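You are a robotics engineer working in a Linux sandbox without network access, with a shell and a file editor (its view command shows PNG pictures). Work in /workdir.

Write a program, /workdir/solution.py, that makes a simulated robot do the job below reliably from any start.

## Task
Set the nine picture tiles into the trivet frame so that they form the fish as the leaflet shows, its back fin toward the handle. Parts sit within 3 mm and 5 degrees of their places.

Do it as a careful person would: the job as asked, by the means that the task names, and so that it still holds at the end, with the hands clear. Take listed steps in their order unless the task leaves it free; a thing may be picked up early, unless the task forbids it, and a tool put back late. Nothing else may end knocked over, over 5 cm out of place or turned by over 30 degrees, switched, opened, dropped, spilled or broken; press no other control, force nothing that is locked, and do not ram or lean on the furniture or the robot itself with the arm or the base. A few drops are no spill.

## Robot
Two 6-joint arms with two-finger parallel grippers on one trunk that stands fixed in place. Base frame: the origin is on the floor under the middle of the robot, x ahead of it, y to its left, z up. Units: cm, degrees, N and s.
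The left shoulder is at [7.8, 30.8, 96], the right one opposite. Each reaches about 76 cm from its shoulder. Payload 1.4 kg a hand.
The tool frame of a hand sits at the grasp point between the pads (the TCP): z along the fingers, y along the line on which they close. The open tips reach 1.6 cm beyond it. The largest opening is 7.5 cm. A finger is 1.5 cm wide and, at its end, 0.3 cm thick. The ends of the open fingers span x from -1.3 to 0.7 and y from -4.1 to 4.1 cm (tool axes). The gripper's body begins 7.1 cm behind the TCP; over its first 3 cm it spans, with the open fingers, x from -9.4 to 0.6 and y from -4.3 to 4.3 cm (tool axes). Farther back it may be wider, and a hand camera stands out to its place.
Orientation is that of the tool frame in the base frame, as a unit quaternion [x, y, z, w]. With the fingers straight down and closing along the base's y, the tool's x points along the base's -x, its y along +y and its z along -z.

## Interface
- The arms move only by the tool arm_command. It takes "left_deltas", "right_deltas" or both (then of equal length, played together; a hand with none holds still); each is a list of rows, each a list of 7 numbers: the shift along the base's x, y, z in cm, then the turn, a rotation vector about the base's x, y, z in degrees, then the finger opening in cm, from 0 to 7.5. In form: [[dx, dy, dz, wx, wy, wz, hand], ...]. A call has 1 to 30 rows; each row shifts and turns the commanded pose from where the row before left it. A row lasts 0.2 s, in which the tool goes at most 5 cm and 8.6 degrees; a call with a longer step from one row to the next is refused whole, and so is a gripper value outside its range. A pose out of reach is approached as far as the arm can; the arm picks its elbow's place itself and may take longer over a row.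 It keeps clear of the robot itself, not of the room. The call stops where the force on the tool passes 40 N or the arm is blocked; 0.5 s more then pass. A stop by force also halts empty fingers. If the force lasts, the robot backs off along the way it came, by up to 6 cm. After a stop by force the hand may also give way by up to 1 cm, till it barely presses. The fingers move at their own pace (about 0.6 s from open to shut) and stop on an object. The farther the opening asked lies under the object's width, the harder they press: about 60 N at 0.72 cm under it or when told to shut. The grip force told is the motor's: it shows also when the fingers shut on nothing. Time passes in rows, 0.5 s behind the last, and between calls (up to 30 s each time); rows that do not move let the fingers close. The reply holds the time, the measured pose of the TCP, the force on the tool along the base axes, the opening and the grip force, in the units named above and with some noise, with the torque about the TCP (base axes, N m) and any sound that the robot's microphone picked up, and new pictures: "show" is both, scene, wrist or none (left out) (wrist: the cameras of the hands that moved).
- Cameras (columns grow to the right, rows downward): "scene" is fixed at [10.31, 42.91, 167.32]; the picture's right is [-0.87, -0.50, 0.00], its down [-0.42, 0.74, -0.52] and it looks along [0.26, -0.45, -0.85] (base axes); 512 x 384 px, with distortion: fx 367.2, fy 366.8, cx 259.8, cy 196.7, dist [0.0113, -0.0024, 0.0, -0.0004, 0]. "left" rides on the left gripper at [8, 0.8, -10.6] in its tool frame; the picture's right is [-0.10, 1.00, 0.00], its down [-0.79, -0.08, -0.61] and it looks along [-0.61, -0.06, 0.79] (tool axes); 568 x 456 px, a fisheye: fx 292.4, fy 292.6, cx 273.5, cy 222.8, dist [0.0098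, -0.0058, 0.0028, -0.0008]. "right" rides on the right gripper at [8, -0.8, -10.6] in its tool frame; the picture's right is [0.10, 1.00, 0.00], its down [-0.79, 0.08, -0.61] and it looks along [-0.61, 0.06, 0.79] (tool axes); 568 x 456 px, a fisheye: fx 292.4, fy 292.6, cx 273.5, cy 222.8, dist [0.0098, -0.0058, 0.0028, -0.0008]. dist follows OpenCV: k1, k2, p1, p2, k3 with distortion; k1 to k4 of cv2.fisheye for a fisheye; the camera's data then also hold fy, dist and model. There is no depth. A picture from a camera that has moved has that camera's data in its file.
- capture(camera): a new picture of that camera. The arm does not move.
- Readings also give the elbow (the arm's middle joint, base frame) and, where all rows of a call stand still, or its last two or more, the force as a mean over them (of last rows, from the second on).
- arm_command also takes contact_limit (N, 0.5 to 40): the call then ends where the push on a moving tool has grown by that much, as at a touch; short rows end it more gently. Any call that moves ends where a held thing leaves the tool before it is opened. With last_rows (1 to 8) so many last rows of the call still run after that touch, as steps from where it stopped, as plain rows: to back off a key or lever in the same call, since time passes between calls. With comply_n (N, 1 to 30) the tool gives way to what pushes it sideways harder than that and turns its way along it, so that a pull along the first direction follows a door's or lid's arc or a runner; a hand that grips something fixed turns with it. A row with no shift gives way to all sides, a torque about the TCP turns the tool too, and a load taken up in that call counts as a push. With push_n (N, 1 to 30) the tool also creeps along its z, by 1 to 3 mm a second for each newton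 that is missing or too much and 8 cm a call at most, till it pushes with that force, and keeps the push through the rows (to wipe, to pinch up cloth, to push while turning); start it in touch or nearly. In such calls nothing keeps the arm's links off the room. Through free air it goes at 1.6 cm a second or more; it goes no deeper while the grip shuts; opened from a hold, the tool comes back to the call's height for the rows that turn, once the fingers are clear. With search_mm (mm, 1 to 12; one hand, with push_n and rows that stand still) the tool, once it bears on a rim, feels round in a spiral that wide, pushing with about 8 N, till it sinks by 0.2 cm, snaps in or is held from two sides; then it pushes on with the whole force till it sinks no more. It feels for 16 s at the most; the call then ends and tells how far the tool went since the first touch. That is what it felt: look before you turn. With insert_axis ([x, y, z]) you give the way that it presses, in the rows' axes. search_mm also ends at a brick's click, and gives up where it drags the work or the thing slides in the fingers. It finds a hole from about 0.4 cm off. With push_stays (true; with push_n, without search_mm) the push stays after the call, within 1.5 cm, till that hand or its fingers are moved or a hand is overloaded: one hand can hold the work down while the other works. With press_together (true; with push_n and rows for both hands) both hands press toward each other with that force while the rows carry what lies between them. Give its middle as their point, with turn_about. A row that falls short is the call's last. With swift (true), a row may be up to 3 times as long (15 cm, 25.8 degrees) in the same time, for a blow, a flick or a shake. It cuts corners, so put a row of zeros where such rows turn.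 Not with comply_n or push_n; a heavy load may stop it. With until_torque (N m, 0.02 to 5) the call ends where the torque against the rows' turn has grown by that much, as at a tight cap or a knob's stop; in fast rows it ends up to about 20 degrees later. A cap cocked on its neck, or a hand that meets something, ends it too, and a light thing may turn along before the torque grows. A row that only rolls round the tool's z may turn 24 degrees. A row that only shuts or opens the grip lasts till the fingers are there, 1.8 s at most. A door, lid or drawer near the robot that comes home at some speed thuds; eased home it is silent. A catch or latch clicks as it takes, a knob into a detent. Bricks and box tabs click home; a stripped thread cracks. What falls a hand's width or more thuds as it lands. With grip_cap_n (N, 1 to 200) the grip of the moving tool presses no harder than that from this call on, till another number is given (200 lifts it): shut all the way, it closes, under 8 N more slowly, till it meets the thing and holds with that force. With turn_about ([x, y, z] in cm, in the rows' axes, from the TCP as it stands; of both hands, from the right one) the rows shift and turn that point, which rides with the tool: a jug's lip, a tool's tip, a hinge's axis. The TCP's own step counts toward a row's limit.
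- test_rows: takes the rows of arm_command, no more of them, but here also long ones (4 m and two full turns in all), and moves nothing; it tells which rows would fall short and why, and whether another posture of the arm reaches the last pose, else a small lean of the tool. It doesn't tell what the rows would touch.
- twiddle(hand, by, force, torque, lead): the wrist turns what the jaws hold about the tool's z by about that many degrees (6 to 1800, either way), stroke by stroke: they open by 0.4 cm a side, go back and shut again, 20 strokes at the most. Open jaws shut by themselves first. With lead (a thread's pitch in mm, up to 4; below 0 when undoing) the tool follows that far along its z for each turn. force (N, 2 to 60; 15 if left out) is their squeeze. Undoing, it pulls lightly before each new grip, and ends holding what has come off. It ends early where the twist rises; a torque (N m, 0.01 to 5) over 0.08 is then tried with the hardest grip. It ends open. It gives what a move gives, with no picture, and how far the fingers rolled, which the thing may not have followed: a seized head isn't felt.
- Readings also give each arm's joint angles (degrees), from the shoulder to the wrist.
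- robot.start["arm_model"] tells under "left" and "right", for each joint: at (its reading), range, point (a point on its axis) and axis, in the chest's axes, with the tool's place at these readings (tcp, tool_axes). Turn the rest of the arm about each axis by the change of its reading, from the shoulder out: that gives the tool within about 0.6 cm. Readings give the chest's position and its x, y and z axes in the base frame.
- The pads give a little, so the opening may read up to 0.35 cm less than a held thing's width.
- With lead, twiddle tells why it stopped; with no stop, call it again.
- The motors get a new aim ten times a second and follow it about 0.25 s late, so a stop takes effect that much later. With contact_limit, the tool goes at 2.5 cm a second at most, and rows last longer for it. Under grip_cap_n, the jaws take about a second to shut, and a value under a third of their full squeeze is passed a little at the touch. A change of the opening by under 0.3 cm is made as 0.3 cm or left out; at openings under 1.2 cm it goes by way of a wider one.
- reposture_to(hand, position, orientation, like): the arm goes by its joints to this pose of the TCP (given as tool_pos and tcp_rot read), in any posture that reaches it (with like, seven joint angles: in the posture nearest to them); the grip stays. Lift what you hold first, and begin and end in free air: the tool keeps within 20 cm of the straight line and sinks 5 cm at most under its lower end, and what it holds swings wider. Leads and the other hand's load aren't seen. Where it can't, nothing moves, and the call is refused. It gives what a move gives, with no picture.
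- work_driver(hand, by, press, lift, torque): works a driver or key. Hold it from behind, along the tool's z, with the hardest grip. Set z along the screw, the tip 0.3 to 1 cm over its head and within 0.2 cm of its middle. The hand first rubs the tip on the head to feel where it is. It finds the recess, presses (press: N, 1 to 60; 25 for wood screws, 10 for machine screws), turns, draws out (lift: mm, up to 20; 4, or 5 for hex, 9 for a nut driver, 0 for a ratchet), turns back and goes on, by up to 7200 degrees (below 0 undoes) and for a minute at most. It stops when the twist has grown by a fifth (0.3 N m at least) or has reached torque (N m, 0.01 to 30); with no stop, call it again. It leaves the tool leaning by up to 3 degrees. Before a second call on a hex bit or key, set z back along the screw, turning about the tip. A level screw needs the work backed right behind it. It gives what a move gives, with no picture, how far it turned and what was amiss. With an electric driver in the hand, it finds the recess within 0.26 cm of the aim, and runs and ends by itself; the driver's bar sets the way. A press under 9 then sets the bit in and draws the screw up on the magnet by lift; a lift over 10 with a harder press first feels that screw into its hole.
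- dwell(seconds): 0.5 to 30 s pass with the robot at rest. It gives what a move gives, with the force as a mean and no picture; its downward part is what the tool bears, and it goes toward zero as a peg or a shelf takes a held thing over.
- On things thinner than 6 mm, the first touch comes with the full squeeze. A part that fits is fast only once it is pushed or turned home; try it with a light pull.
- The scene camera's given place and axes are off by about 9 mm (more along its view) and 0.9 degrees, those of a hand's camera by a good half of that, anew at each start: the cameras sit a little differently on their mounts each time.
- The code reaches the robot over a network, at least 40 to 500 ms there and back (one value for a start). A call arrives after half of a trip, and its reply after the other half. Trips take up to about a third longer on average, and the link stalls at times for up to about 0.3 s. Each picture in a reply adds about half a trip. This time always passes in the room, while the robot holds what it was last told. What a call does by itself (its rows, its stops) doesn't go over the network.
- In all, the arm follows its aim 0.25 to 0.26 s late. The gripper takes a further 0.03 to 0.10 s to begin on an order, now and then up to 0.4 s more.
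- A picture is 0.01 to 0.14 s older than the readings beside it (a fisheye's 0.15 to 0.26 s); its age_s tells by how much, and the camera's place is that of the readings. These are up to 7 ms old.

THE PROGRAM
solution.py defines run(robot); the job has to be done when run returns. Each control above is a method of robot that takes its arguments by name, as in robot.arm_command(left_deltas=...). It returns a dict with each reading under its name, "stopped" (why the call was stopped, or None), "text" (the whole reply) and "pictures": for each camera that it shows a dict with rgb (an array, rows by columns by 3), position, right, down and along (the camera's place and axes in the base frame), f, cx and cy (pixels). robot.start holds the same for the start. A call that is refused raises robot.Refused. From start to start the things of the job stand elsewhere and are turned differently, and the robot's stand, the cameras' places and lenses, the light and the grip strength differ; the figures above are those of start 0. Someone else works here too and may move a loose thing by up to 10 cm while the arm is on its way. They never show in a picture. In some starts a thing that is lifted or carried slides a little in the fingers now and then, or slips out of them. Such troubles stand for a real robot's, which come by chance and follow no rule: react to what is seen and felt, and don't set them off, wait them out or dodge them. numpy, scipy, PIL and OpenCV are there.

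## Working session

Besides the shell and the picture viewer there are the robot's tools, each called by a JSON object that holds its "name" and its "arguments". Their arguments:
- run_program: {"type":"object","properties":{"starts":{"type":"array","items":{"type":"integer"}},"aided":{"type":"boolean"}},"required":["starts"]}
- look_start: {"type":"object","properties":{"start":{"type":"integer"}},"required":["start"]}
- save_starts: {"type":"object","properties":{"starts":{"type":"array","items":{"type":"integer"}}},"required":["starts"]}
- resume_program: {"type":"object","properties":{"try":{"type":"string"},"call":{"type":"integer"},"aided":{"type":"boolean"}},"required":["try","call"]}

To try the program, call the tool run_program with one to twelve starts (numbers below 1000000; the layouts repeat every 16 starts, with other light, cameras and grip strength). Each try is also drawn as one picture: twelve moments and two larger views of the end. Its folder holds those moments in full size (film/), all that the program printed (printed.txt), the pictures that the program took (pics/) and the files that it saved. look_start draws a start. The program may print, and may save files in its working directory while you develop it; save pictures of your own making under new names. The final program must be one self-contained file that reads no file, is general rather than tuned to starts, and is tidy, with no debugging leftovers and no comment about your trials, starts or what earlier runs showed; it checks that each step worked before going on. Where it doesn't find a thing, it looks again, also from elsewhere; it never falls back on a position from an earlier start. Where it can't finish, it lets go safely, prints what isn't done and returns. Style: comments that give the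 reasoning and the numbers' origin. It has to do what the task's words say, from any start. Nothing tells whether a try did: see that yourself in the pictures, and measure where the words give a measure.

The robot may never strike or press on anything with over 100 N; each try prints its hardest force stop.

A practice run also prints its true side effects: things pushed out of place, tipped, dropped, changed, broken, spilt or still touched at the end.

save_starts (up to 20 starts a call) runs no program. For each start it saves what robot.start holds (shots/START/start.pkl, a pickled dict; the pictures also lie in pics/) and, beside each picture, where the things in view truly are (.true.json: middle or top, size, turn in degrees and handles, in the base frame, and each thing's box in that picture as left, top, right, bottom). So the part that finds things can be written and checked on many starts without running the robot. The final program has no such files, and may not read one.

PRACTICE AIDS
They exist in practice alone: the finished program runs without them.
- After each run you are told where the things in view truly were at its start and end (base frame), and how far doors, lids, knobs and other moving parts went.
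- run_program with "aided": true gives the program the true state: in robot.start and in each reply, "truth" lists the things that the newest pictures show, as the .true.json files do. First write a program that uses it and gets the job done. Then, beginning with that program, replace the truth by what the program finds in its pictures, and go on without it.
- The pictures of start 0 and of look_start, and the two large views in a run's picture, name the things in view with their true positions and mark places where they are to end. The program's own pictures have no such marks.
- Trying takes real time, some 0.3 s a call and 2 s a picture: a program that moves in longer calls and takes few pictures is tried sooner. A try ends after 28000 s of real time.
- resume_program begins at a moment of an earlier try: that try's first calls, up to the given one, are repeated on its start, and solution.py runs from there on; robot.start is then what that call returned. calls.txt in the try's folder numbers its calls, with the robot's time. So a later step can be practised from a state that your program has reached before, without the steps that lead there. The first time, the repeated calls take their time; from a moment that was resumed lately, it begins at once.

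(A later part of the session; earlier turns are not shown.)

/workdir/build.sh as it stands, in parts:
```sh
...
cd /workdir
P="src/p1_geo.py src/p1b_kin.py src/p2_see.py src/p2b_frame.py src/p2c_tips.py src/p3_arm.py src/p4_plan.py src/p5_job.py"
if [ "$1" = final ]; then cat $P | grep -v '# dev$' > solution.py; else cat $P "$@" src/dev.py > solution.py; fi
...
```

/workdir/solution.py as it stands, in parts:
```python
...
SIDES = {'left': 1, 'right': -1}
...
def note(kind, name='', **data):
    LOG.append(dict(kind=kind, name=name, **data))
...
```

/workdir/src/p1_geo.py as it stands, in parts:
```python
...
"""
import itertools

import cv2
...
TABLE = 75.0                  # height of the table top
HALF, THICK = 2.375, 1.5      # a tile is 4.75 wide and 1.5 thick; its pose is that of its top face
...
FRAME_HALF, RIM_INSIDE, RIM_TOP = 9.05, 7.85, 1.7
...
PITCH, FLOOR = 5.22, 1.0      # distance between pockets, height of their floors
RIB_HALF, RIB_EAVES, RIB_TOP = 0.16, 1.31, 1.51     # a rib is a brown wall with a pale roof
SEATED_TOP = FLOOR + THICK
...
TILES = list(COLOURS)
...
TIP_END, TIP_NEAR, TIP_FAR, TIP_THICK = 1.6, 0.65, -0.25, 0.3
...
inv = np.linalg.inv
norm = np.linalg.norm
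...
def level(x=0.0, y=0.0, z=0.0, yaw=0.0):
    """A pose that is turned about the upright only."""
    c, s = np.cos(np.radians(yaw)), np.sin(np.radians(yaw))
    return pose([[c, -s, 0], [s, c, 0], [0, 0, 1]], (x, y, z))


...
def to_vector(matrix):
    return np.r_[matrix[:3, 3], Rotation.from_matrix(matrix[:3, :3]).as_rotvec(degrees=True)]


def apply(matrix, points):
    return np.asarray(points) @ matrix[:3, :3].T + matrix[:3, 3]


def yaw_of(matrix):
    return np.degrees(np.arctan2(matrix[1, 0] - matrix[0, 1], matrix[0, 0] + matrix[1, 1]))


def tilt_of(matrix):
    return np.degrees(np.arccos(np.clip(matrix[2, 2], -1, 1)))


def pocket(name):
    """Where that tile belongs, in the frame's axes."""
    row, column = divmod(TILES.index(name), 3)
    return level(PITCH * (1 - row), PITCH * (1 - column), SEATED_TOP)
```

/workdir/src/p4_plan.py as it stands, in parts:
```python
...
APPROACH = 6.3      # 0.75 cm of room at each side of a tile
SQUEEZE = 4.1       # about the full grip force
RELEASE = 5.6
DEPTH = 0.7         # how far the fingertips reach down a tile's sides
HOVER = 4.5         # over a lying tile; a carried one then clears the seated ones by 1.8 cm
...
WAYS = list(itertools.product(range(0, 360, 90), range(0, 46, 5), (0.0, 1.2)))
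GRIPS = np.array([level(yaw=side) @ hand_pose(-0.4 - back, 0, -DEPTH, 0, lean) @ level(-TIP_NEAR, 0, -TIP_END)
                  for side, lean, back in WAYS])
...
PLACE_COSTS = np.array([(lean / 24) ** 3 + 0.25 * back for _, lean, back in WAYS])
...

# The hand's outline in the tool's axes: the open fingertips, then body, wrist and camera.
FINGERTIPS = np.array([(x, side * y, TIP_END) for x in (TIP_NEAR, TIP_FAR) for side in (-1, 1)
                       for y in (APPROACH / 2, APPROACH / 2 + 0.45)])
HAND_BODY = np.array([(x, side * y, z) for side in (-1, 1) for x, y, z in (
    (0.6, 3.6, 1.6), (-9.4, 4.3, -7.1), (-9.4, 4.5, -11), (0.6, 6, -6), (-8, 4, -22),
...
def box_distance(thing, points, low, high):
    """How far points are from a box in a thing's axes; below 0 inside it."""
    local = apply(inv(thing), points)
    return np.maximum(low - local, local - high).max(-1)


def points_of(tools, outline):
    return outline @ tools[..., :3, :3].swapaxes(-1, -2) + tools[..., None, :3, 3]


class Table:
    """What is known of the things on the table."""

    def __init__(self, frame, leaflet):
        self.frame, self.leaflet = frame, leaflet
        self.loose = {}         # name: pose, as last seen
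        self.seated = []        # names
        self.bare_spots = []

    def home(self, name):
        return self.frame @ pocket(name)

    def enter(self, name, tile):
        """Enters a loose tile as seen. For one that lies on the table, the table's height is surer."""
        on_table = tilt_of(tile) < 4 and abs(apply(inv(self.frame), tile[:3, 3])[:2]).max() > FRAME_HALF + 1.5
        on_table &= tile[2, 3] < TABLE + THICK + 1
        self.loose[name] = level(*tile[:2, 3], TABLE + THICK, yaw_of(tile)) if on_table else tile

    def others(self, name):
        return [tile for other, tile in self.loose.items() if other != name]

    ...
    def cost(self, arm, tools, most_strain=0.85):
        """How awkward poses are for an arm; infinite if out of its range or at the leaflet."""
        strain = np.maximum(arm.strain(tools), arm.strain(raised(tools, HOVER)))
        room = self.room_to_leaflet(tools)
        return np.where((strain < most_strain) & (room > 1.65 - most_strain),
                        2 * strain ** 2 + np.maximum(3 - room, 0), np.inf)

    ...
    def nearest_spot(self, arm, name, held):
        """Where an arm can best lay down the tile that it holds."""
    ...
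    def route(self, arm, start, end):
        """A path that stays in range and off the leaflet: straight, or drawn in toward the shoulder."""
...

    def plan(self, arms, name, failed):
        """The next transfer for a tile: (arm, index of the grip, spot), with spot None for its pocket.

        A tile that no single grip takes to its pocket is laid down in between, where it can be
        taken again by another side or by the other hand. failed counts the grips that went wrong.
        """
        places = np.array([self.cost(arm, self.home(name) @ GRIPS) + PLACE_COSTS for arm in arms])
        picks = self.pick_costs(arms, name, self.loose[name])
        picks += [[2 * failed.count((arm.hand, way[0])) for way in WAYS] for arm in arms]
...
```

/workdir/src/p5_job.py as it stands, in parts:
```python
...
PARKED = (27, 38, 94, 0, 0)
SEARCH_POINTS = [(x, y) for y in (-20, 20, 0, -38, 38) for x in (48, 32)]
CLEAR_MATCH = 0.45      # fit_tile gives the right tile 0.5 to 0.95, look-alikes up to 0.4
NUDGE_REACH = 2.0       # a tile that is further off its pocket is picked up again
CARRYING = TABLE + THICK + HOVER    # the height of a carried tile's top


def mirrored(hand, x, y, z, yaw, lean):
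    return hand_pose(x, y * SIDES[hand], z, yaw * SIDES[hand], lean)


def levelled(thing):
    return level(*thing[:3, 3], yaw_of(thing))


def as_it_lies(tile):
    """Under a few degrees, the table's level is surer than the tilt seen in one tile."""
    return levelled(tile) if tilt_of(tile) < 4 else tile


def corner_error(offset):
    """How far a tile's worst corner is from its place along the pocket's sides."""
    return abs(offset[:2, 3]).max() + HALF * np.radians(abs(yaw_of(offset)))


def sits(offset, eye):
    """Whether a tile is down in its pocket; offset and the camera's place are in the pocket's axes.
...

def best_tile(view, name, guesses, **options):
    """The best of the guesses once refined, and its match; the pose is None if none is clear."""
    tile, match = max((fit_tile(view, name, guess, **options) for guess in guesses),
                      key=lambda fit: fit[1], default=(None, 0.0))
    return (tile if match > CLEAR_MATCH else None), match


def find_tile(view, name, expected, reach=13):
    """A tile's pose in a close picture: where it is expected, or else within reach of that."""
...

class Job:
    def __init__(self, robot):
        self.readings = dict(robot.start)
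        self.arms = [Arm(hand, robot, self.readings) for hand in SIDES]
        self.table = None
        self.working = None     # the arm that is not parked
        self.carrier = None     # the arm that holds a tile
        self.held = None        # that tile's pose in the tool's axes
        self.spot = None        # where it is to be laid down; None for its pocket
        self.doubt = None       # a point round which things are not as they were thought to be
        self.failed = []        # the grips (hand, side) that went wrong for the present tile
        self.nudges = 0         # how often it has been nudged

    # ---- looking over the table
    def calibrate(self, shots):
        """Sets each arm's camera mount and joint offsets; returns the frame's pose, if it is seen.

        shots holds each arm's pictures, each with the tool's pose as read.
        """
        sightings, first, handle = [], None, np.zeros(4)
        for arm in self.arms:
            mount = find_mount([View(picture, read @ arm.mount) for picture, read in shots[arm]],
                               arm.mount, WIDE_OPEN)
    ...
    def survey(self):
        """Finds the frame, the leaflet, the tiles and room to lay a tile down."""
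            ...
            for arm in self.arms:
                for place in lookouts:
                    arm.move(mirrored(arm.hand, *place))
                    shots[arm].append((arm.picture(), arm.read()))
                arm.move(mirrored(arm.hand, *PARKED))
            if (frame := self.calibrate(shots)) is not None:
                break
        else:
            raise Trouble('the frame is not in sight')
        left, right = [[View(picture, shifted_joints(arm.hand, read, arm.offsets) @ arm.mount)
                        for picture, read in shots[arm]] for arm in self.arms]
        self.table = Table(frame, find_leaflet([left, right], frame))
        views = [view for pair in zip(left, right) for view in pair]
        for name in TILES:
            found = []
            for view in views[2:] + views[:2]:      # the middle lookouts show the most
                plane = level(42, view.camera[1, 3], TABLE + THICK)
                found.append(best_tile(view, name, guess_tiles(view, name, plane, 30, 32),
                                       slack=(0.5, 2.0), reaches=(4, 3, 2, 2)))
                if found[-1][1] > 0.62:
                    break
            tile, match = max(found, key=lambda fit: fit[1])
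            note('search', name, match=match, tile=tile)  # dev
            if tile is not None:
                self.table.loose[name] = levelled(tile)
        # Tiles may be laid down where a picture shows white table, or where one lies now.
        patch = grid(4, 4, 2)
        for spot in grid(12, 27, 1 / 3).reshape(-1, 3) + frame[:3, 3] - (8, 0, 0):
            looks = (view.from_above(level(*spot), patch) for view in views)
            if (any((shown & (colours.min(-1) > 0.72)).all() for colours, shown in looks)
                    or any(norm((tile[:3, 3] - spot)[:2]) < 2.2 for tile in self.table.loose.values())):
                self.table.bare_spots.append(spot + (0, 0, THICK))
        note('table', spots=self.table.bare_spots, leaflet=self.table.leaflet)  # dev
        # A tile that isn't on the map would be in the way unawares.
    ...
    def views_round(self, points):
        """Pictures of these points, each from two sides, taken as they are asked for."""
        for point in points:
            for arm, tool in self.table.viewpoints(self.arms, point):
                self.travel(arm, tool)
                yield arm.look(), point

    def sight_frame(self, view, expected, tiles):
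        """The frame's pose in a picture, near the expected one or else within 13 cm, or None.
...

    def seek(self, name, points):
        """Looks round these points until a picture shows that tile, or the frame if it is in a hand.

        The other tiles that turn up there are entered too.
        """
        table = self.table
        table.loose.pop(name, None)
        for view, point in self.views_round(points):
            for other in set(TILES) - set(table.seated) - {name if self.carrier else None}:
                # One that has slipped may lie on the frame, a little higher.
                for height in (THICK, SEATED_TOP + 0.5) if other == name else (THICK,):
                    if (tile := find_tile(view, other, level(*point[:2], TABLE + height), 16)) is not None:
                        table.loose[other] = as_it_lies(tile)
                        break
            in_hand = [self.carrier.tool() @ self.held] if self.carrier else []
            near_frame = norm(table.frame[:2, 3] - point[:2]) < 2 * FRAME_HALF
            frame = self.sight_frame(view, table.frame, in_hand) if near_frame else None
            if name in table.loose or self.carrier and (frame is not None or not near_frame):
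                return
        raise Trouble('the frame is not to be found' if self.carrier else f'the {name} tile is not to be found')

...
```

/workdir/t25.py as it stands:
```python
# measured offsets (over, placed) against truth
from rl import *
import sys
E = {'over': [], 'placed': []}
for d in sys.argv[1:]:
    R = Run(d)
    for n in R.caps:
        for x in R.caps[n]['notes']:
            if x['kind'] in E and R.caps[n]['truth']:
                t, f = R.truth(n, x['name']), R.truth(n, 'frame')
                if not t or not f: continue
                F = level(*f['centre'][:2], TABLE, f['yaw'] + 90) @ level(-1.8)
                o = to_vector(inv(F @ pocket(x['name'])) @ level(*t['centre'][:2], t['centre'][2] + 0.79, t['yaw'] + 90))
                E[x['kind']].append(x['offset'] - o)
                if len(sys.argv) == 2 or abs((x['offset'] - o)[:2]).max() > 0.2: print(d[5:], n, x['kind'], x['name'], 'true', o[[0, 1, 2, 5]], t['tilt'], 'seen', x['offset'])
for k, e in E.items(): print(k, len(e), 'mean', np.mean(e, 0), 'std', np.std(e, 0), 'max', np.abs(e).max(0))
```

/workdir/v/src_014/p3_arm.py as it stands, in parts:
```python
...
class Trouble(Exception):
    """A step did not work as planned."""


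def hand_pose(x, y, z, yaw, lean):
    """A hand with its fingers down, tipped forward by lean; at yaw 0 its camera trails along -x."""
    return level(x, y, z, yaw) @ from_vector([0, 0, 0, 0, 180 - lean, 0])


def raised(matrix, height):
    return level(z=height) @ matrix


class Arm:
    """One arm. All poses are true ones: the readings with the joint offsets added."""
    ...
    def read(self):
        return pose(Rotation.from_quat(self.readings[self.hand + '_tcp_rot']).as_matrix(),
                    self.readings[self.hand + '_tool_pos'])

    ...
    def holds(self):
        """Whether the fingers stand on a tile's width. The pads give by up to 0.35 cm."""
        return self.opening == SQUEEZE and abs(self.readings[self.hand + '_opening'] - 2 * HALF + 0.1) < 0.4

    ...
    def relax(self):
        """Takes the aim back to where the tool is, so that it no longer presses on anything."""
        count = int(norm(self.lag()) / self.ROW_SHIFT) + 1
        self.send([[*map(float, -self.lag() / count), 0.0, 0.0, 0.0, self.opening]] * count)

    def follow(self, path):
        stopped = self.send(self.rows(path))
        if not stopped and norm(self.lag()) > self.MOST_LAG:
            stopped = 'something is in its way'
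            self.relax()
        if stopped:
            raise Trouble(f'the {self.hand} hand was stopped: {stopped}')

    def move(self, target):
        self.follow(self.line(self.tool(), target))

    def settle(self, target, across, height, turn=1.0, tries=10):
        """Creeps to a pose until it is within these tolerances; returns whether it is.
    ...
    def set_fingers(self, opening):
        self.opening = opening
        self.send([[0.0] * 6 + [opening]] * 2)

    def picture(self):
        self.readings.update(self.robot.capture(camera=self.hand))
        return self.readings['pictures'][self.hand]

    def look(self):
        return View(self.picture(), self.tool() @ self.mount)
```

```bash
cd /workdir && cp -r src v/src_015 && python - <<'EOF'
import re
p='src/p4_plan.py'; s=open(p).read()
a=s.index("    def enter(self, name, tile):"); b=s.index("    def others(self, name):")
s=s[:a]+s[b:]
s=s.replace('''class Table:
    """What is known of the things on the table."""
''','''class Table:
    """The map of the things on the table, which is taken as level and at its known height."""
''')
s=s.replace('''HAND_BODY = np.array([''','''SHUT_TIPS = np.array([(x, y, z) for y in (-0.35, 0.35)
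                      for x, z in ((TIP_NEAR, TIP_END), (TIP_FAR, TIP_END), (TIP_NEAR, TIP_END - 0.5))])
HAND_BODY = np.array([''')
s=s.replace("# The hand's outline in the tool's axes: the open fingertips, then body, wrist and camera.","# The hand's outline in the tool's axes: the fingertips, open and shut, then body, wrist and camera.")
open(p,'w').write(s)

p='src/p5_job.py'; s=open(p).read()
s=s.replace('''def as_it_lies(tile):
    """Under a few degrees, the table's level is surer than the tilt seen in one tile."""
    return levelled(tile) if tilt_of(tile) < 4 else tile


''','''def difference(first, second):
    """How far two poses are apart, in cm; five degrees count as one."""
    change = to_vector(inv(first) @ second)
    return max(norm(change[:3]), norm(change[3:]) / 5)


''')
s=s.replace('''def best_tile(view''','''def overhang(offset):
    """The side on which a tile's underside sticks out of its pocket most.

    Returns a pose at the pocket's edge, x outward, where a push would bring it in, and how far out it is.
    """
    turns = [level(yaw=yaw) for yaw in range(0, 360, 90)]
    corners = [(HALF, HALF, -THICK), (HALF, -HALF, -THICK)]
    out = np.array([apply(inv(turn) @ offset @ turn, corners)[:, 0] - HALF for turn in turns])
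    side = out.max(1).argmax()
    left, right = out[side]
    # A push toward the corner that is further out also turns the tile straight.
    return turns[side] @ level(HALF, 0.7 * HALF * (left - right) / (abs(left) + abs(right))), out.max()


def best_tile(view''')
a=s.index("class Job:"); b=s.index("    # ---- looking over the table")
s=s[:a]+'''class Job:
    def __init__(self, robot):
        self.readings = dict(robot.start)
        self.arms = [Arm(hand, robot, self.readings) for hand in SIDES]
        self.table = None
        self.working = None     # the arm that is not parked
        self.carrier = None     # the arm that holds a tile
        self.held = None        # that tile's pose in the tool's axes
        self.spot = None        # where it is to be laid down; None for its pocket
        self.doubt = None       # a point round which things are not as the map has them
        self.grips = []         # the grips (hand, side) that have been tried on the present tile
        self.deliveries = 0     # how often it has been brought to its pocket in the present grip
        self.nudges = 0         # how often it has been nudged since

'''+s[b:]
s=s.replace('''                self.table.loose[name] = levelled(tile)
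        # Tiles may''','''                self.table.loose[name] = level(*tile[:2, 3], TABLE + THICK, yaw_of(tile))
        # Tiles may''')
a=s.index("    def seek(self, name, points):")
s=s[:a]+'''    def enter(self, view, name, tile):
        """Puts a loose tile on the map. An arm's idea of height is up to 0.6 cm off, so the
        height is that of the table or, for a tile that lies on the frame, taken from the frame."""
        table = self.table
        table.loose.pop(name, None)
        flat = tilt_of(tile) < 5 and tile[2, 3] < TABLE + THICK + 1
        if flat and abs(apply(inv(table.frame), tile[:3, 3])[:2]).max() > FRAME_HALF + 1.5:
            tile = level(*tile[:2, 3], TABLE + THICK, yaw_of(tile))
        elif (frame := self.sight_frame(view, table.frame, [tile])) is not None:
            tile = table.frame @ inv(frame) @ tile
        table.loose[name] = tile

    def seek(self, name, points):
        """Looks round these points until a picture shows that tile, or the frame if the tile is held.

        The other tiles that turn up there are entered too.
        """
        table = self.table
        table.loose.pop(name, None)
        for view, point in self.views_round(points):
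            in_hand = [self.carrier.tool() @ self.held] if self.carrier else []
            near_frame = norm(table.frame[:2, 3] - point[:2]) < 2 * FRAME_HALF
            frame = self.sight_frame(view, table.frame, in_hand) if near_frame else None
            for other in TILES:
                if other in table.seated or other == name and self.carrier:
                    continue
                # One that has slipped may lie on the frame, a little higher.
                for height in (THICK, SEATED_TOP + 0.5) if other == name else (THICK,):
                    if (tile := find_tile(view, other, level(*point[:2], TABLE + height), 16)) is not None:
                        self.enter(view, other, tile)
                        break
            if name in table.loose or self.carrier and (frame is not None or not near_frame):
                return
        raise GiveUp('the frame is not to be found' if self.carrier else f'the {name} tile is not to be found')

    # ---- moving about
    def rise(self, arm):
        """Straight up to carrying height."""
        height = CARRYING - DEPTH - points_of(arm.tool(), FINGERTIPS)[:, 2].min()
        if height > 0.5:
            arm.move(raised(arm.tool(), height))

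    def travel(self, arm, target):
        """Takes a hand across the table, at carrying height or above, with the other one parked."""
        if self.working not in (None, arm):
            self.park()
        self.working = arm
        self.rise(arm)
        arm.follow(self.table.route(arm, arm.tool(), target))

    def park(self):
        if self.working:
            self.travel(self.working, mirrored(self.working.hand, *PARKED))
        self.working = None

    # ---- one tile
    def sight_tile(self, arm, name, expected):
        """A loose tile's pose as this arm sees it from near."""
        view = arm.look()
        tile = find_tile(view, name, expected)
        if tile is None:
            raise Trouble(f'the {name} tile is not where it was')
        self.enter(view, name, tile)
        # Under a few degrees, the table's level is surer than the tilt seen in one tile.
        return levelled(tile) if tilt_of(tile) < 4 else tile

    def fetch(self, name):
        """Grips and lifts a tile, unless it turns out to have moved."""
        table = self.table
        arm, way, self.spot = table.plan(self.arms, name, self.grips)
        note('plan', name, hand=arm.hand, way=WAYS[way], spot=self.spot)  # dev
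        expected, grip, arm.opening = table.loose[name], GRIPS[way], APPROACH
        self.travel(arm, raised(expected @ grip, HOVER))
        tile = self.sight_tile(arm, name, expected)
        if difference(expected, tile) > 2:
            return
        # The fingers go down beside the tile only once a look from just above it agrees.
        for height, across, upright in ((DEPTH + 1.0, 0.3, 0.4), (0, 0.2, 0.1)):
            for _ in range(3):
                arm.settle(raised(tile @ grip, height), across, upright, 1.5)
                expected, tile = tile, self.sight_tile(arm, name, tile)
                if difference(expected, tile) > 1:
                    return
                miss = (raised(tile @ grip, height) - arm.tool())[:3, 3]
                if norm(miss[:2]) < across + 0.2 and abs(miss[2]) < upright + 0.08:
                    break
        held = inv(arm.tool()) @ tile
        self.grips.append((arm.hand, WAYS[way][0]))
        self.deliveries = self.nudges = 0
        arm.set_fingers(SQUEEZE)
        note('gripped', name, miss=to_vector(inv(tile @ grip) @ arm.tool()), opening=self.readings[arm.hand + '_opening'])  # dev
        self.carrier, self.held = arm, level(y=-held[1, 3]) @ held      # the fingers centre it
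        del table.loose[name]
        if not arm.holds():
            raise Trouble(f'the {name} tile is not in the fingers')
        self.rise(arm)

    def sight_load(self, name):
        """Finds the held tile, which may have slid, in a new picture; returns the picture."""
        arm = self.carrier
        view, tool = arm.look(), arm.tool()
        tile = find_tile(view, name, tool @ self.held, 3) if arm.holds() else None
        if tile is None:
            raise Trouble(f'the {name} tile does not show in the fingers')
        self.held = inv(tool) @ tile
        return view

    def let_go(self, opening):
        arm, self.carrier = self.carrier, None
        arm.set_fingers(opening)
        self.rise(arm)

    def lay_down(self, name, spot):
        """Puts the held tile on the table. The arm is soft: a few millimetres too deep are a touch."""
        arm = self.carrier
        self.travel(arm, raised(spot, HOVER) @ inv(self.held))
        arm.move(raised(spot, -0.1) @ inv(self.held))
        arm.relax()
        self.table.loose[name] = spot
        self.let_go(APPROACH)

    def drop_height(self, name):
        """How low the held tile can go over its pocket with tile and fingertips touching nothing."""
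        tips = apply(inv(self.held), FINGERTIPS)
        beside = [inv(pocket(name)) @ pocket(other) for other in self.table.seated]
        over_tile = any((box_distance(tile, tips * (1, 1, 0), (-HALF, -HALF, -1), (HALF, HALF, 1)) < 0.3).any()
                        for tile in beside)
        return max(-tips[:, 2].min() - (0 if over_tile else SEATED_TOP - RIM_TOP), RIB_TOP - FLOOR) + 0.22

    def insert(self, name):
        """Lines the held tile up just over its pocket and lets it drop in."""
        arm, frame = self.carrier, self.table.frame

        def over_pocket(height):
            return frame @ raised(pocket(name), height) @ inv(self.held)

        def measure():
            view = self.sight_load(name)
            seen = self.sight_frame(view, frame, [arm.tool() @ self.held])
            if seen is None or difference(frame, seen) > 2:
                raise Trouble('the frame is not where it was')
            return seen

        self.travel(arm, over_pocket(CARRYING - TABLE - SEATED_TOP))
        frame = measure()
        if not np.isfinite(self.table.cost(arm, over_pocket(1), 1.0)):
            raise Trouble(f'the {name} tile cannot be brought to its pocket as it is held')
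        # It comes into line while it is still above the seated tiles.
        arm.settle(over_pocket(THICK + 0.6), 0.15, 0.4, 1.2)
        frame = measure()
        for tolerance in (0.11, 0.12, 0.13, 0.15, 0.17, 0.2):
            height = self.drop_height(name)
            arm.settle(over_pocket(height), 0.06, 0.12, 0.7, 6)
            frame = measure()
            offset = inv(frame @ pocket(name)) @ arm.tool() @ self.held
            note('over', name, offset=to_vector(offset), height=height)  # dev
            if corner_error(offset) < tolerance and offset[2, 3] < height + 0.25 and tilt_of(offset) < 3:
                self.let_go(RELEASE)
                self.check_seat(arm.look(), name)
                return
        raise Trouble(f'the {name} tile does not come into line with its pocket')

    def deliver(self, name):
        """Takes the held tile where it was planned to go or, if it can't get there, lays it down."""
        arm, table = self.carrier, self.table
        target = table.home(name) if self.spot is None else self.spot
        self.deliveries += 1
        if self.deliveries > 3 or not np.isfinite(table.cost(arm, target @ inv(self.held), 0.95)):
            self.lay_down(name, table.nearest_spot(arm, name, self.held))
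        elif self.spot is None:
            self.insert(name)
        else:
            self.lay_down(name, self.spot)
            self.grips.pop()        # this one served

    def check_seat(self, view, name):
        """Enters a tile as seated if the picture shows it down in its pocket, else as loose.

        Returns the pocket's pose as seen.
        """
        table = self.table
        if name in table.seated:
            table.seated.remove(name)
        table.loose.pop(name, None)
        tile = find_tile(view, name, table.home(name), 5)
        if tile is None:
            raise Trouble(f'the {name} tile does not show in the frame')
        frame = self.sight_frame(view, table.frame, [tile])
        if frame is None:
            raise Trouble('the frame is not where it was')
        home = frame @ pocket(name)
        if sits(inv(home) @ tile, apply(inv(home), view.camera[:3, 3])):
            table.seated.append(name)
        else:
            table.loose[name] = table.home(name) @ inv(home) @ tile
        note('placed', name, offset=to_vector(inv(home) @ tile), sits=name in table.seated, why=np.array(sits.dbg))  # dev
        return home

    def off_pocket(self, name):
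        return inv(self.table.home(name)) @ self.table.loose[name]

    def nudge(self, name):
        """Pushes a tile that has caught on a rib or on the rim into its pocket, from the side."""
        table = self.table
        hands = np.array([hand_pose(0, 0, 0, yaw, lean) @ level(-TIP_NEAR, 0, -TIP_END) for yaw, lean, _ in WAYS])
        stops = [level(), level(*overhang(self.off_pocket(name))[0][:3, 3] * 1.6)]
        costs = [sum(table.cost(arm, table.home(name) @ stop @ hands) for stop in stops) + PLACE_COSTS
                 for arm in self.arms]
        arm, way = np.unravel_index(np.argmin(costs), np.shape(costs))
        self.nudges += 1
        if not np.isfinite(costs[arm][way]):
            return
        arm, hand = self.arms[arm], hands[way]
        arm.opening = APPROACH
        self.travel(arm, raised(table.home(name) @ hand, CARRYING - TABLE - SEATED_TOP))
        home = self.check_seat(arm.look(), name)
        if name in table.seated or corner_error(self.off_pocket(name)) > NUDGE_REACH:
            return
        edge, out = overhang(self.off_pocket(name))
        front = apply(inv(level(yaw=yaw_of(edge))) @ hand, SHUT_TIPS)[:, 0].min()
        note('nudge', name, hand=arm.hand, way=WAYS[way], edge=edge, out=out, front=front)  # dev

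        def tips_at(distance, height):
            return home @ level(*apply(edge, (distance - front, 0, height))) @ hand

        # The tips go just under the level of the seated tiles, or slide lightly on one of them.
        # Each try pushes a little further; the pocket stops the tile and the soft arm gives way.
        arm.opening = 0.0
        arm.move(tips_at(out + 0.8, 2.5))
        arm.settle(tips_at(out + 0.8, 1.2), 0.2, 0.3, 2.0)
        arm.settle(tips_at(out + 0.8, -0.4), 0.4, 0.2, 2.0, 3)
        arm.settle(tips_at(-0.15 * self.nudges, -0.3), 0.12, 1.0, 3.0, 4)
        arm.relax()
        arm.move(tips_at(0.2, 2.5))
        arm.opening = APPROACH
        arm.move(raised(home @ hand, CARRYING - TABLE - SEATED_TOP))
        self.check_seat(arm.look(), name)

    def take_stock(self):
        """After trouble: notes where to look, and whether the tile is still in the fingers."""
        arm = self.working
        if self.carrier and not self.carrier.holds():
            arm, self.carrier = self.carrier, None
            arm.set_fingers(RELEASE)
        if arm:
            self.doubt = arm.tool()[:3, 3]

    def set_tile(self, name):
        """Takes the step that the state of things calls for until the tile is seated."""
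        table, self.grips, self.nudges = self.table, [], 0
        for _ in range(MOST_STEPS):
            if name in table.seated:
                return
            try:
                if self.doubt is not None or not (self.carrier or name in table.loose):
                    points, self.doubt = [] if self.doubt is None else [self.doubt], None
                    self.seek(name, points + [table.frame[:3, 3]] + SEARCH_POINTS)
                elif self.carrier:
                    self.deliver(name)
                elif corner_error(self.off_pocket(name)) < NUDGE_REACH and self.nudges < MOST_NUDGES:
                    self.nudge(name)
                else:
                    self.fetch(name)
            except Trouble as trouble:
                print(f'Setting the {name} tile: {trouble}.')
                self.take_stock()
        if name not in table.seated:
            raise GiveUp(f'the {name} tile could not be set')

    def inspect(self):
        """Looks at the whole picture; a tile that doesn't show in its pocket counts as seated no more."""
        unconfirmed = TILES
        for view, _ in self.views_round([self.table.frame[:3, 3]]):
            for name in unconfirmed:
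                with contextlib.suppress(Trouble):
                    self.check_seat(view, name)
            if not (unconfirmed := [name for name in TILES if name not in self.table.seated]):
                return

    def clear_hands(self):
        """Lays down what is still held and takes the hands away from the work."""
        if self.carrier and self.carrier.holds():
            name = next(name for name in TILES if name not in self.table.seated)
            self.lay_down(name, self.table.nearest_spot(self.carrier, name, self.held))
        if self.working:
            self.working.opening = APPROACH
        self.park()

    def set_all(self):
        self.survey()
        for name in TILES:
            self.set_tile(name)
        self.inspect()
        for name in TILES:
            self.set_tile(name)


def run(robot):
    job = Job(robot)
    for step in (job.set_all, job.clear_hands):
        try:
            step()
        except (Trouble, GiveUp) as trouble:
            print(f'Stopped: {trouble}.')
    missing = [name for name in TILES if job.table is None or name not in job.table.seated]
    print(f'Not set in the frame: {", ".join(missing)}.' if missing else 'All nine tiles are seated.')
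'''
s=s.replace('''NUDGE_REACH = 2.0       # a tile that is further off its pocket is picked up again
''','''NUDGE_REACH = 2.0       # a tile that is further off its pocket is picked up again
MOST_NUDGES, MOST_STEPS = 5, 30     # for one tile; a plain one takes two steps, fetch and deliver
''')
s=s.replace("raise Trouble('the frame is not in sight')","raise GiveUp('the frame is not in sight')")
open(p,'w').write(s)

p='src/p3_arm.py'; s=open(p).read()
s=s.replace('''    """A step did not work as planned."""
''','''    """A step did not work as planned; another look may help."""


class GiveUp(Exception):
    """Nothing is left to try."""
''')
open(p,'w').write(s)
p='src/p1_geo.py'; s=open(p).read()
s=s.replace("import itertools\n","import contextlib\nimport itertools\n")
open(p,'w').write(s)
p='src/p4_plan.py'; s=open(p).read()
s=s.replace("def plan(self, arms, name, failed):","def plan(self, arms, name, failed):")
open(p,'w').write(s)
EOF
cat > src/x_offset.py <<'EOF'

# dev: let go off the mark
OFF = {'teal': (0.6, 0, 0), 'yellow': (0, 0.45, 0), 'blue': (-0.6, -0.6, 0), 'pink': (0, 0, 16), 'orange': (0.45, 0, 0), 'green': (-0.3, -0.9, 0), 'purple': (-1.2, 0, 0), 'red': (-0.5, 0.4, -10), 'grey': (0.4, 0.4, 3)}
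_let_go = Job.let_go
def let_go(self, opening):
    name = next(n for n in TILES if n not in self.table.seated)
    if opening == RELEASE and name in OFF:
        x, y, yaw = OFF.pop(name); arm = self.carrier
        t = arm.tool() @ self.held
        arm.settle(level(z=0.3) @ t @ level(x, y, 0, yaw) @ inv(self.held), 0.07, 0.3, 1.0, 5)
        v = self.sight_load(name); f = self.sight_frame(v, self.table.frame, [arm.tool() @ self.held])
        if f is not None: note('over', name, offset=to_vector(inv(f @ pocket(name)) @ arm.tool() @ self.held), height=-1)
    _let_go(self, opening)
Job.let_go = let_go
EOF
./build.sh src/x_offset.py && python -m pyflakes solution.py 2>&1 | head
```

```text
1463 solution.py
python3.13: No module named pyflakes
```

{"name": "run_program", "arguments": {"starts": [2], "aided": true}}

```text
start 2: the program ran to its end; ended at 767 s after 593 calls; force stops 0; side effects: none; picture: runs/016_start2/film.png
truly, at the start (base frame, cm): teal picture tile middle [36.4, -32.8, 75.7], turned -48.0 degrees; yellow picture tile middle [65.5, 15.7, 75.7], turned -31.0 degrees; blue picture tile middle [51.2, 10.5, 75.7], turned -151.0 degrees; pink picture tile middle [44.9, -23.4, 75.7], turned 65.0 degrees; orange picture tile middle [40.5, 15.9, 75.7], turned 45.0 degrees; green picture tile middle [56.6, -23.0, 75.7], turned 79.0 degrees; purple picture tile middle [32.1, -7.3, 75.7], turned 159.0 degrees; red picture tile middle [56.2, 31.1, 75.7], turned 50.0 degrees; grey picture tile middle [53.6, -37.9, 75.7], turned -87.0 degrees; mould yoke middle [41.5, 47.0, 77.3], turned 0.0 degrees; mould yoke middle [48.0, 47.0, 77.3], turned 0.0 degrees; clamp bar middle [34.0, 65.0, 75.8], turned -90.0 degrees; plaster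 mould half middle [57.1, 47.0, 80.2], turned 90.0 degrees
truly, at the end (base frame, cm): teal picture tile middle [51.3, -2.8, 76.7], turned -89.0 degrees; yellow picture tile middle [51.4, -7.9, 76.7], turned -89.0 degrees; blue picture tile middle [51.4, -13.1, 76.7], turned -89.0 degrees; pink picture tile middle [46.0, -3.0, 76.7], turned -89.0 degrees; orange picture tile middle [46.4, -8.1, 77.0], turned -89.0 degrees; green picture tile middle [56.6, -23.0, 75.7], turned 79.0 degrees; purple picture tile middle [32.1, -7.3, 75.7], turned 159.0 degrees; red picture tile middle [56.2, 31.1, 75.7], turned 50.0 degrees; grey picture tile middle [53.6, -37.9, 75.7], turned -87.0 degrees; mould yoke middle [41.5, 47.0, 77.3], turned 0.0 degrees; mould yoke middle [48.0, 47.0, 77.3], turned 0.0 degrees; plaster mould half middle [57.1, 47.0, 80.2], turned 90.0 degrees; clamp bar middle [34.0, 65.0, 75.8], turned -90.0 degrees; trivet frame middle [47.9, -8.1, 75.8], turned -89.0 degrees
truly, parts that move: spares box back clip turns from 0 (shut) to 120 (open) degrees: 0 at the start, 0 to 0 on the way, 0 at the end
Setting the yellow tile: the right hand was stopped: something is in its way.
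Setting the yellow tile: the right hand was stopped: something is in its way.
Setting the yellow tile: the right hand was stopped: something is in its way.
Setting the yellow tile: the right hand was stopped: something is in its way.
Setting the yellow tile: the right hand was stopped: something is in its way.
Setting the yellow tile: the right hand was stopped: something is in its way.
Setting the yellow tile: the yellow tile cannot be brought to its pocket as it is held.
Setting the yellow tile: the yellow tile cannot be brought to its pocket as it is held.
Setting the yellow tile: the yellow tile cannot be brought to its pocket as it is held.
Setting the yellow tile: the frame is not where it was.
Setting the blue tile: no hand can take the blue tile to its place.
Setting the orange tile: the right hand was stopped: something is in its way.
Setting the orange tile: the right hand was stopped: something is in its way.
Setting the orange tile: the right hand was stopped: something is in its way.
Setting the orange tile: the right hand was stopped: something is in its way.
Setting the orange tile: the right hand was stopped: something is in its way.
Setting the orange tile: no hand can take the orange tile to its place.
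Setting the orange tile: no hand can take the orange tile to its place.
Setting the orange tile: no hand can take the orange tile to its place.
Setting the orange tile: no hand can take the orange tile to its place.
Setting the orange tile: no hand can take the orange tile to its place.
Setting the orange tile: no hand can take the orange tile to its place.
Setting the orange tile: no hand can take the orange tile to its place.
Setting the orange tile: no hand can take the orange tile to its place.
Stopped: the orange tile could not be set.
Not set in the frame: orange, green, purple, red, grey.
```

```bash
cd /workdir && python show.py runs/016_start2 0 600 | grep -E "over .*height=-1|placed|nudge|plan|gripped" | cut -c1-200
```

```text
    plan teal hand=right way=(0, 25, 0.0) spot=None
    gripped teal miss=[-0.01  0.1   0.07 -0.21 -0.18 -0.1 ] opening=4.67
    over teal offset=[ 0.56 -0.05  1.27  0.12 -0.33  0.28] height=-1
    placed teal offset=[ 0.26  0.04  0.31 -0.68 -8.59  1.26] sits=False why=[ 0.69  1.45 14.36]
    placed teal offset=[ 0.25  0.02  0.35  0.75 -7.79  1.65] sits=False why=[ 0.7   1.35 15.35]
    nudge teal hand=right way=(0, 30, 0.0) edge=[ 2.38 -0.27  0.    0.  ] out=0.5 front=-0.25
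    placed teal offset=[-0.07 -0.03 -0.03 -0.47 -0.05  0.01] sits=True why=[-0.01  0.13 15.73]
    plan yellow hand=left way=(270, 40, 0.0) spot=[ 35.54   9.36  76.5  120.  ]
    gripped yellow miss=[-0.11 -0.01  0.16 -0.41 -0.47 -0.37] opening=4.71
    plan yellow hand=right way=(0, 20, 0.0) spot=None
    gripped yellow miss=[-0.18  0.02  0.03 -0.11 -0.19 -0.42] opening=4.67
    over yellow offset=[ 0.01  0.37  1.27  0.09 -0.02 -0.1 ] height=-1
    placed yellow offset=[-0.1   0.24  0.29  6.11  0.32  0.44] sits=False why=[ 0.56  0.58 15.04]
    placed yellow offset=[-0.09  0.23  0.28  6.13  0.31  0.38] sits=False why=[ 0.55  0.61 15.51]
    nudge yellow hand=right way=(0, 25, 0.0) edge=[ 0.07  2.38  0.   90.  ] out=0.39 front=-0.35
    placed yellow offset=[-0.09  0.23  0.29  6.01  0.61  0.28] sits=False why=[ 0.57  0.6  16.41]
    nudge yellow hand=right way=(0, 25, 0.0) edge=[ 0.06  2.38  0.   90.  ] out=0.39 front=-0.35
    placed yellow offset=[-0.1   0.23  0.3   5.94  0.5   0.24] sits=False why=[ 0.57  0.62 16.32]
    nudge yellow hand=right way=(0, 25, 0.0) edge=[ 0.05  2.38  0.   90.  ] out=0.38 front=-0.35
    placed yellow offset=[-0.08  0.23  0.29  6.15  0.57  0.28] sits=False why=[ 0.56  0.61 16.37]
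    nudge yellow hand=right way=(0, 25, 0.0) edge=[ 0.06  2.38  0.   90.  ] out=0.39 front=-0.35
    placed yellow offset=[-0.09  0.23  0.29  5.81  0.63  0.18] sits=False why=[ 0.56  0.59 16.43]
    nudge yellow hand=right way=(0, 25, 0.0) edge=[ 0.04  2.38  0.   90.  ] out=0.38 front=-0.35
    plan yellow hand=right way=(270, 0, 0.0) spot=None
    plan yellow hand=right way=(270, 0, 0.0) spot=None
    gripped yellow miss=[ 0.1  -0.03  0.13 -0.26 -0.93 -0.19] opening=4.71
    plan yellow hand=right way=(180, 0, 0.0) spot=[ 35.54 -23.64  76.5  -60.  ]
    gripped yellow miss=[-0.01 -0.   -0.1   0.11  0.13  0.4 ] opening=4.71
    plan yellow hand=right way=(90, 20, 0.0) spot=None
    gripped yellow miss=[-0.06 -0.1  -0.08  0.28 -0.09  0.36] opening=4.67
    placed yellow offset=[-0.05 -0.04  0.08 -0.32 -0.62 -0.25] sits=True why=[ 0.12  0.08 15.18]
    plan blue hand=left way=(0, 15, 0.0) spot=[  35.54    9.36   76.5  -105.  ]
    gripped blue miss=[ 0.14  0.01  0.12  0.11 -0.12 -0.  ] opening=4.71
    plan blue hand=right way=(270, 0, 0.0) spot=None
    gripped blue miss=[-0.12  0.12  0.16  0.08 -0.04  0.46] opening=4.71
    over blue offset=[-0.76 -0.6   0.96  0.12  0.34  0.14] height=-1
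    placed blue offset=[-0.74 -0.54  0.73 -1.41  0.7   0.72] sits=False why=[ 0.81  1.14 15.94]
    placed blue offset=[-0.77 -0.53  0.61 -3.22  0.09  0.88] sits=False why=[ 0.75  0.71 15.88]
    nudge blue hand=right way=(0, 15, 0.0) edge=[ -2.38   0.08   0.   180.  ] out=0.81 front=-0.87
    placed blue offset=[ 0.06 -0.46  0.36 -9.41  1.1  -0.04] sits=False why=[ 0.8   0.7  17.02]
    placed blue offset=[ 1.95 -0.69 -0.18 -6.28  9.26 -1.64] sits=False why=[ 0.47  2.04 13.96]
    placed blue offset=[ 0.05 -0.49  0.39 -9.37  0.98 -0.22] sits=False why=[ 0.81  1.01 16.7 ]
    nudge blue hand=right way=(270, 0, 0.0) edge=[  0.03  -2.38   0.   -90.  ] out=0.71 front=-0.0
    placed blue offset=[ 0.05  0.05 -0.07 -0.42  1.94 -0.42] sits=True why=[ 0.03  0.11 16.49]
    plan pink hand=right way=(270, 0, 0.0) spot=[ 47.54 -23.64  76.5    0.  ]
    gripped pink miss=[ 0.03 -0.04 -0.01 -0.12  0.01 -0.42] opening=4.71
    plan pink hand=right way=(0, 15, 0.0) spot=None
    gripped pink miss=[ 0.01 -0.   -0.02 -0.1  -0.17 -0.07] opening=4.71
    over pink offset=[ 0.05 -0.1   0.91  0.12  0.03 15.28] height=-1
    placed pink offset=[-0.02 -0.17  0.5   2.36 -0.5  15.4 ] sits=False why=[ 0.62  1.01 15.4 ]
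    placed pink offset=[-0.08 -0.2   0.56  2.27 -0.   15.4 ] sits=False why=[ 0.66  0.95 16.29]
    nudge pink hand=right way=(0, 15, 0.0) edge=[ -1.66  -2.37   0.   -90.  ] out=0.68 front=-0.35
    placed pink offset=[-0.08  0.23  0.44  4.98 -1.08  9.96] sits=False why=[ 0.71  0.78 16.56]
    placed pink offset=[-0.03  0.22  0.43  4.67 -3.57 10.83] sits=False why=[ 0.78  0.86 16.05]
    nudge pink hand=left way=(0, 20, 0.0) edge=[ 1.66  2.38  0.   90.  ] out=0.74 front=-0.35
    placed pink offset=[-0.02 -0.06  0.01  0.28 -0.21  0.11] sits=True why=[ 0.03  0.06 16.66]
    plan orange hand=left way=(180, 0, 0.0) spot=[  35.54    9.36   76.5  -135.  ]
    gripped orange miss=[ 0.17  0.18 -0.02  0.04 -0.09 -0.17] opening=4.71
    plan orange hand=right way=(90, 5, 0.0) spot=None
    gripped orange miss=[ 0.16 -0.08  0.07 -0.03  0.07  0.1 ] opening=4.71
    over orange offset=[0.37 0.08 1.45 0.15 0.15 0.4 ] height=-1
    placed orange offset=[ 0.16  0.05  0.21  0.04 -7.68  0.1 ] sits=False why=[ 0.53  0.54 15.38]
    placed orange offset=[ 0.17 -0.06  0.28  0.21 -5.36  0.58] sits=False why=[ 0.51  0.74 15.73]
    nudge orange hand=right way=(0, 20, 0.0) edge=[ 2.38 -0.14  0.    0.  ] out=0.32 front=-0.17
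    placed orange offset=[ 0.19 -0.05  0.25  0.33 -5.69  0.62] sits=False why=[ 0.5   0.77 16.17]
    nudge orange hand=right way=(0, 20, 0.0) edge=[ 2.38 -0.13  0.    0.  ] out=0.35 front=-0.17
    placed orange offset=[ 0.18 -0.06  0.25  0.2  -5.54  0.45] sits=False why=[ 0.49  0.75 16.29]
    nudge orange hand=right way=(0, 20, 0.0) edge=[ 2.38 -0.1   0.    0.  ] out=0.34 front=-0.17
    placed orange offset=[ 0.12 -0.06  0.32  0.28 -5.1   0.73] sits=False why=[ 0.54  0.77 16.23]
    nudge orange hand=right way=(0, 20, 0.0) edge=[ 2.38 -0.21  0.    0.  ] out=0.28 front=-0.17
    placed orange offset=[ 0.17 -0.05  0.26  0.14 -5.42  0.47] sits=False why=[ 0.49  0.77 16.31]
    nudge orange hand=right way=(0, 20, 0.0) edge=[ 2.38 -0.11  0.    0.  ] out=0.32 front=-0.17
```

```bash
cd /workdir && python t25.py runs/016_start2 | grep placed | cut -c1-200
```

```text
016_start2 49 placed teal true [0.38 0.08 0.39 1.  ] 9 seen [ 0.26  0.04  0.31 -0.68 -8.59  1.26]
016_start2 52 placed teal true [0.38 0.08 0.39 1.  ] 9 seen [ 0.25  0.02  0.35  0.75 -7.79  1.65]
016_start2 66 placed teal true [-0.02 -0.02 -0.01  0.  ] 0 seen [-0.07 -0.03 -0.03 -0.47 -0.05  0.01]
016_start2 115 placed yellow true [-0.02  0.3   0.29  0.  ] 6 seen [-0.1   0.24  0.29  6.11  0.32  0.44]
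016_start2 117 placed yellow true [-0.02  0.3   0.29  0.  ] 6 seen [-0.09  0.23  0.28  6.13  0.31  0.38]
016_start2 130 placed yellow true [-0.02  0.3   0.29  0.  ] 6 seen [-0.09  0.23  0.29  6.01  0.61  0.28]
016_start2 143 placed yellow true [-0.02  0.3   0.29  0.  ] 6 seen [-0.1   0.23  0.3   5.94  0.5   0.24]
016_start2 156 placed yellow true [-0.02  0.3   0.29  0.  ] 6 seen [-0.08  0.23  0.29  6.15  0.57  0.28]
016_start2 169 placed yellow true [-0.02  0.3   0.29  0.  ] 6 seen [-0.09  0.23  0.29  5.81  0.63  0.18]
016_start2 273 placed yellow true [-0.02  0.1  -0.01  0.  ] 0 seen [-0.05 -0.04  0.08 -0.32 -0.62 -0.25]
016_start2 339 placed blue true [-0.72 -0.58  0.69  1.  ] 3 seen [-0.74 -0.54  0.73 -1.41  0.7   0.72]
016_start2 341 placed blue true [-0.72 -0.58  0.69  1.  ] 3 seen [-0.77 -0.53  0.61 -3.22  0.09  0.88]
016_start2 355 placed blue true [ 0.08 -0.54  0.39 -0.  ] 9 seen [ 0.06 -0.46  0.36 -9.41  1.1  -0.04]
016_start2 357 placed blue true [ 0.08 -0.54  0.39 -0.  ] 9 seen [ 1.95 -0.69 -0.18 -6.28  9.26 -1.64]
016_start2 361 placed blue true [ 0.08 -0.54  0.39 -0.  ] 9 seen [ 0.05 -0.49  0.39 -9.37  0.98 -0.22]
016_start2 374 placed blue true [-0.01  0.16 -0.01 -0.  ] 0 seen [ 0.05  0.05 -0.07 -0.42  1.94 -0.42]
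016_start2 431 placed pink true [-0.11 -0.19  0.59 15.  ] 2 seen [-0.02 -0.17  0.5   2.36 -0.5  15.4 ]
016_start2 433 placed pink true [-0.11 -0.19  0.59 15.  ] 2 seen [-0.08 -0.2   0.56  2.27 -0.   15.4 ]
016_start2 444 placed pink true [-0.    0.31  0.59 11.  ] 5 seen [-0.08  0.23  0.44  4.98 -1.08  9.96]
016_start2 447 placed pink true [-0.    0.31  0.59 11.  ] 5 seen [-0.03  0.22  0.43  4.67 -3.57 10.83]
016_start2 459 placed pink true [-0.01 -0.09 -0.01 -0.  ] 0 seen [-0.02 -0.06  0.01  0.28 -0.21  0.11]
016_start2 507 placed orange true [ 0.3   0.03  0.29 -0.  ] 6 seen [ 0.16  0.05  0.21  0.04 -7.68  0.1 ]
016_start2 510 placed orange true [ 0.3   0.03  0.29 -0.  ] 6 seen [ 0.17 -0.06  0.28  0.21 -5.36  0.58]
016_start2 523 placed orange true [ 0.3   0.03  0.29 -0.  ] 6 seen [ 0.19 -0.05  0.25  0.33 -5.69  0.62]
016_start2 535 placed orange true [ 0.3   0.03  0.29 -0.  ] 6 seen [ 0.18 -0.06  0.25  0.2  -5.54  0.45]
016_start2 548 placed orange true [ 0.3   0.03  0.29 -0.  ] 6 seen [ 0.12 -0.06  0.32  0.28 -5.1   0.73]
016_start2 561 placed orange true [ 0.3   0.03  0.29 -0.  ] 6 seen [ 0.17 -0.05  0.26  0.14 -5.42  0.47]
placed 27 mean [ 0.01 -0.04 -0.05  0.78 -1.49  0.09] std [0.37 0.06 0.11 4.26 3.8  0.51] max [1.87 0.15 0.57 9.41 9.26 1.64]
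```

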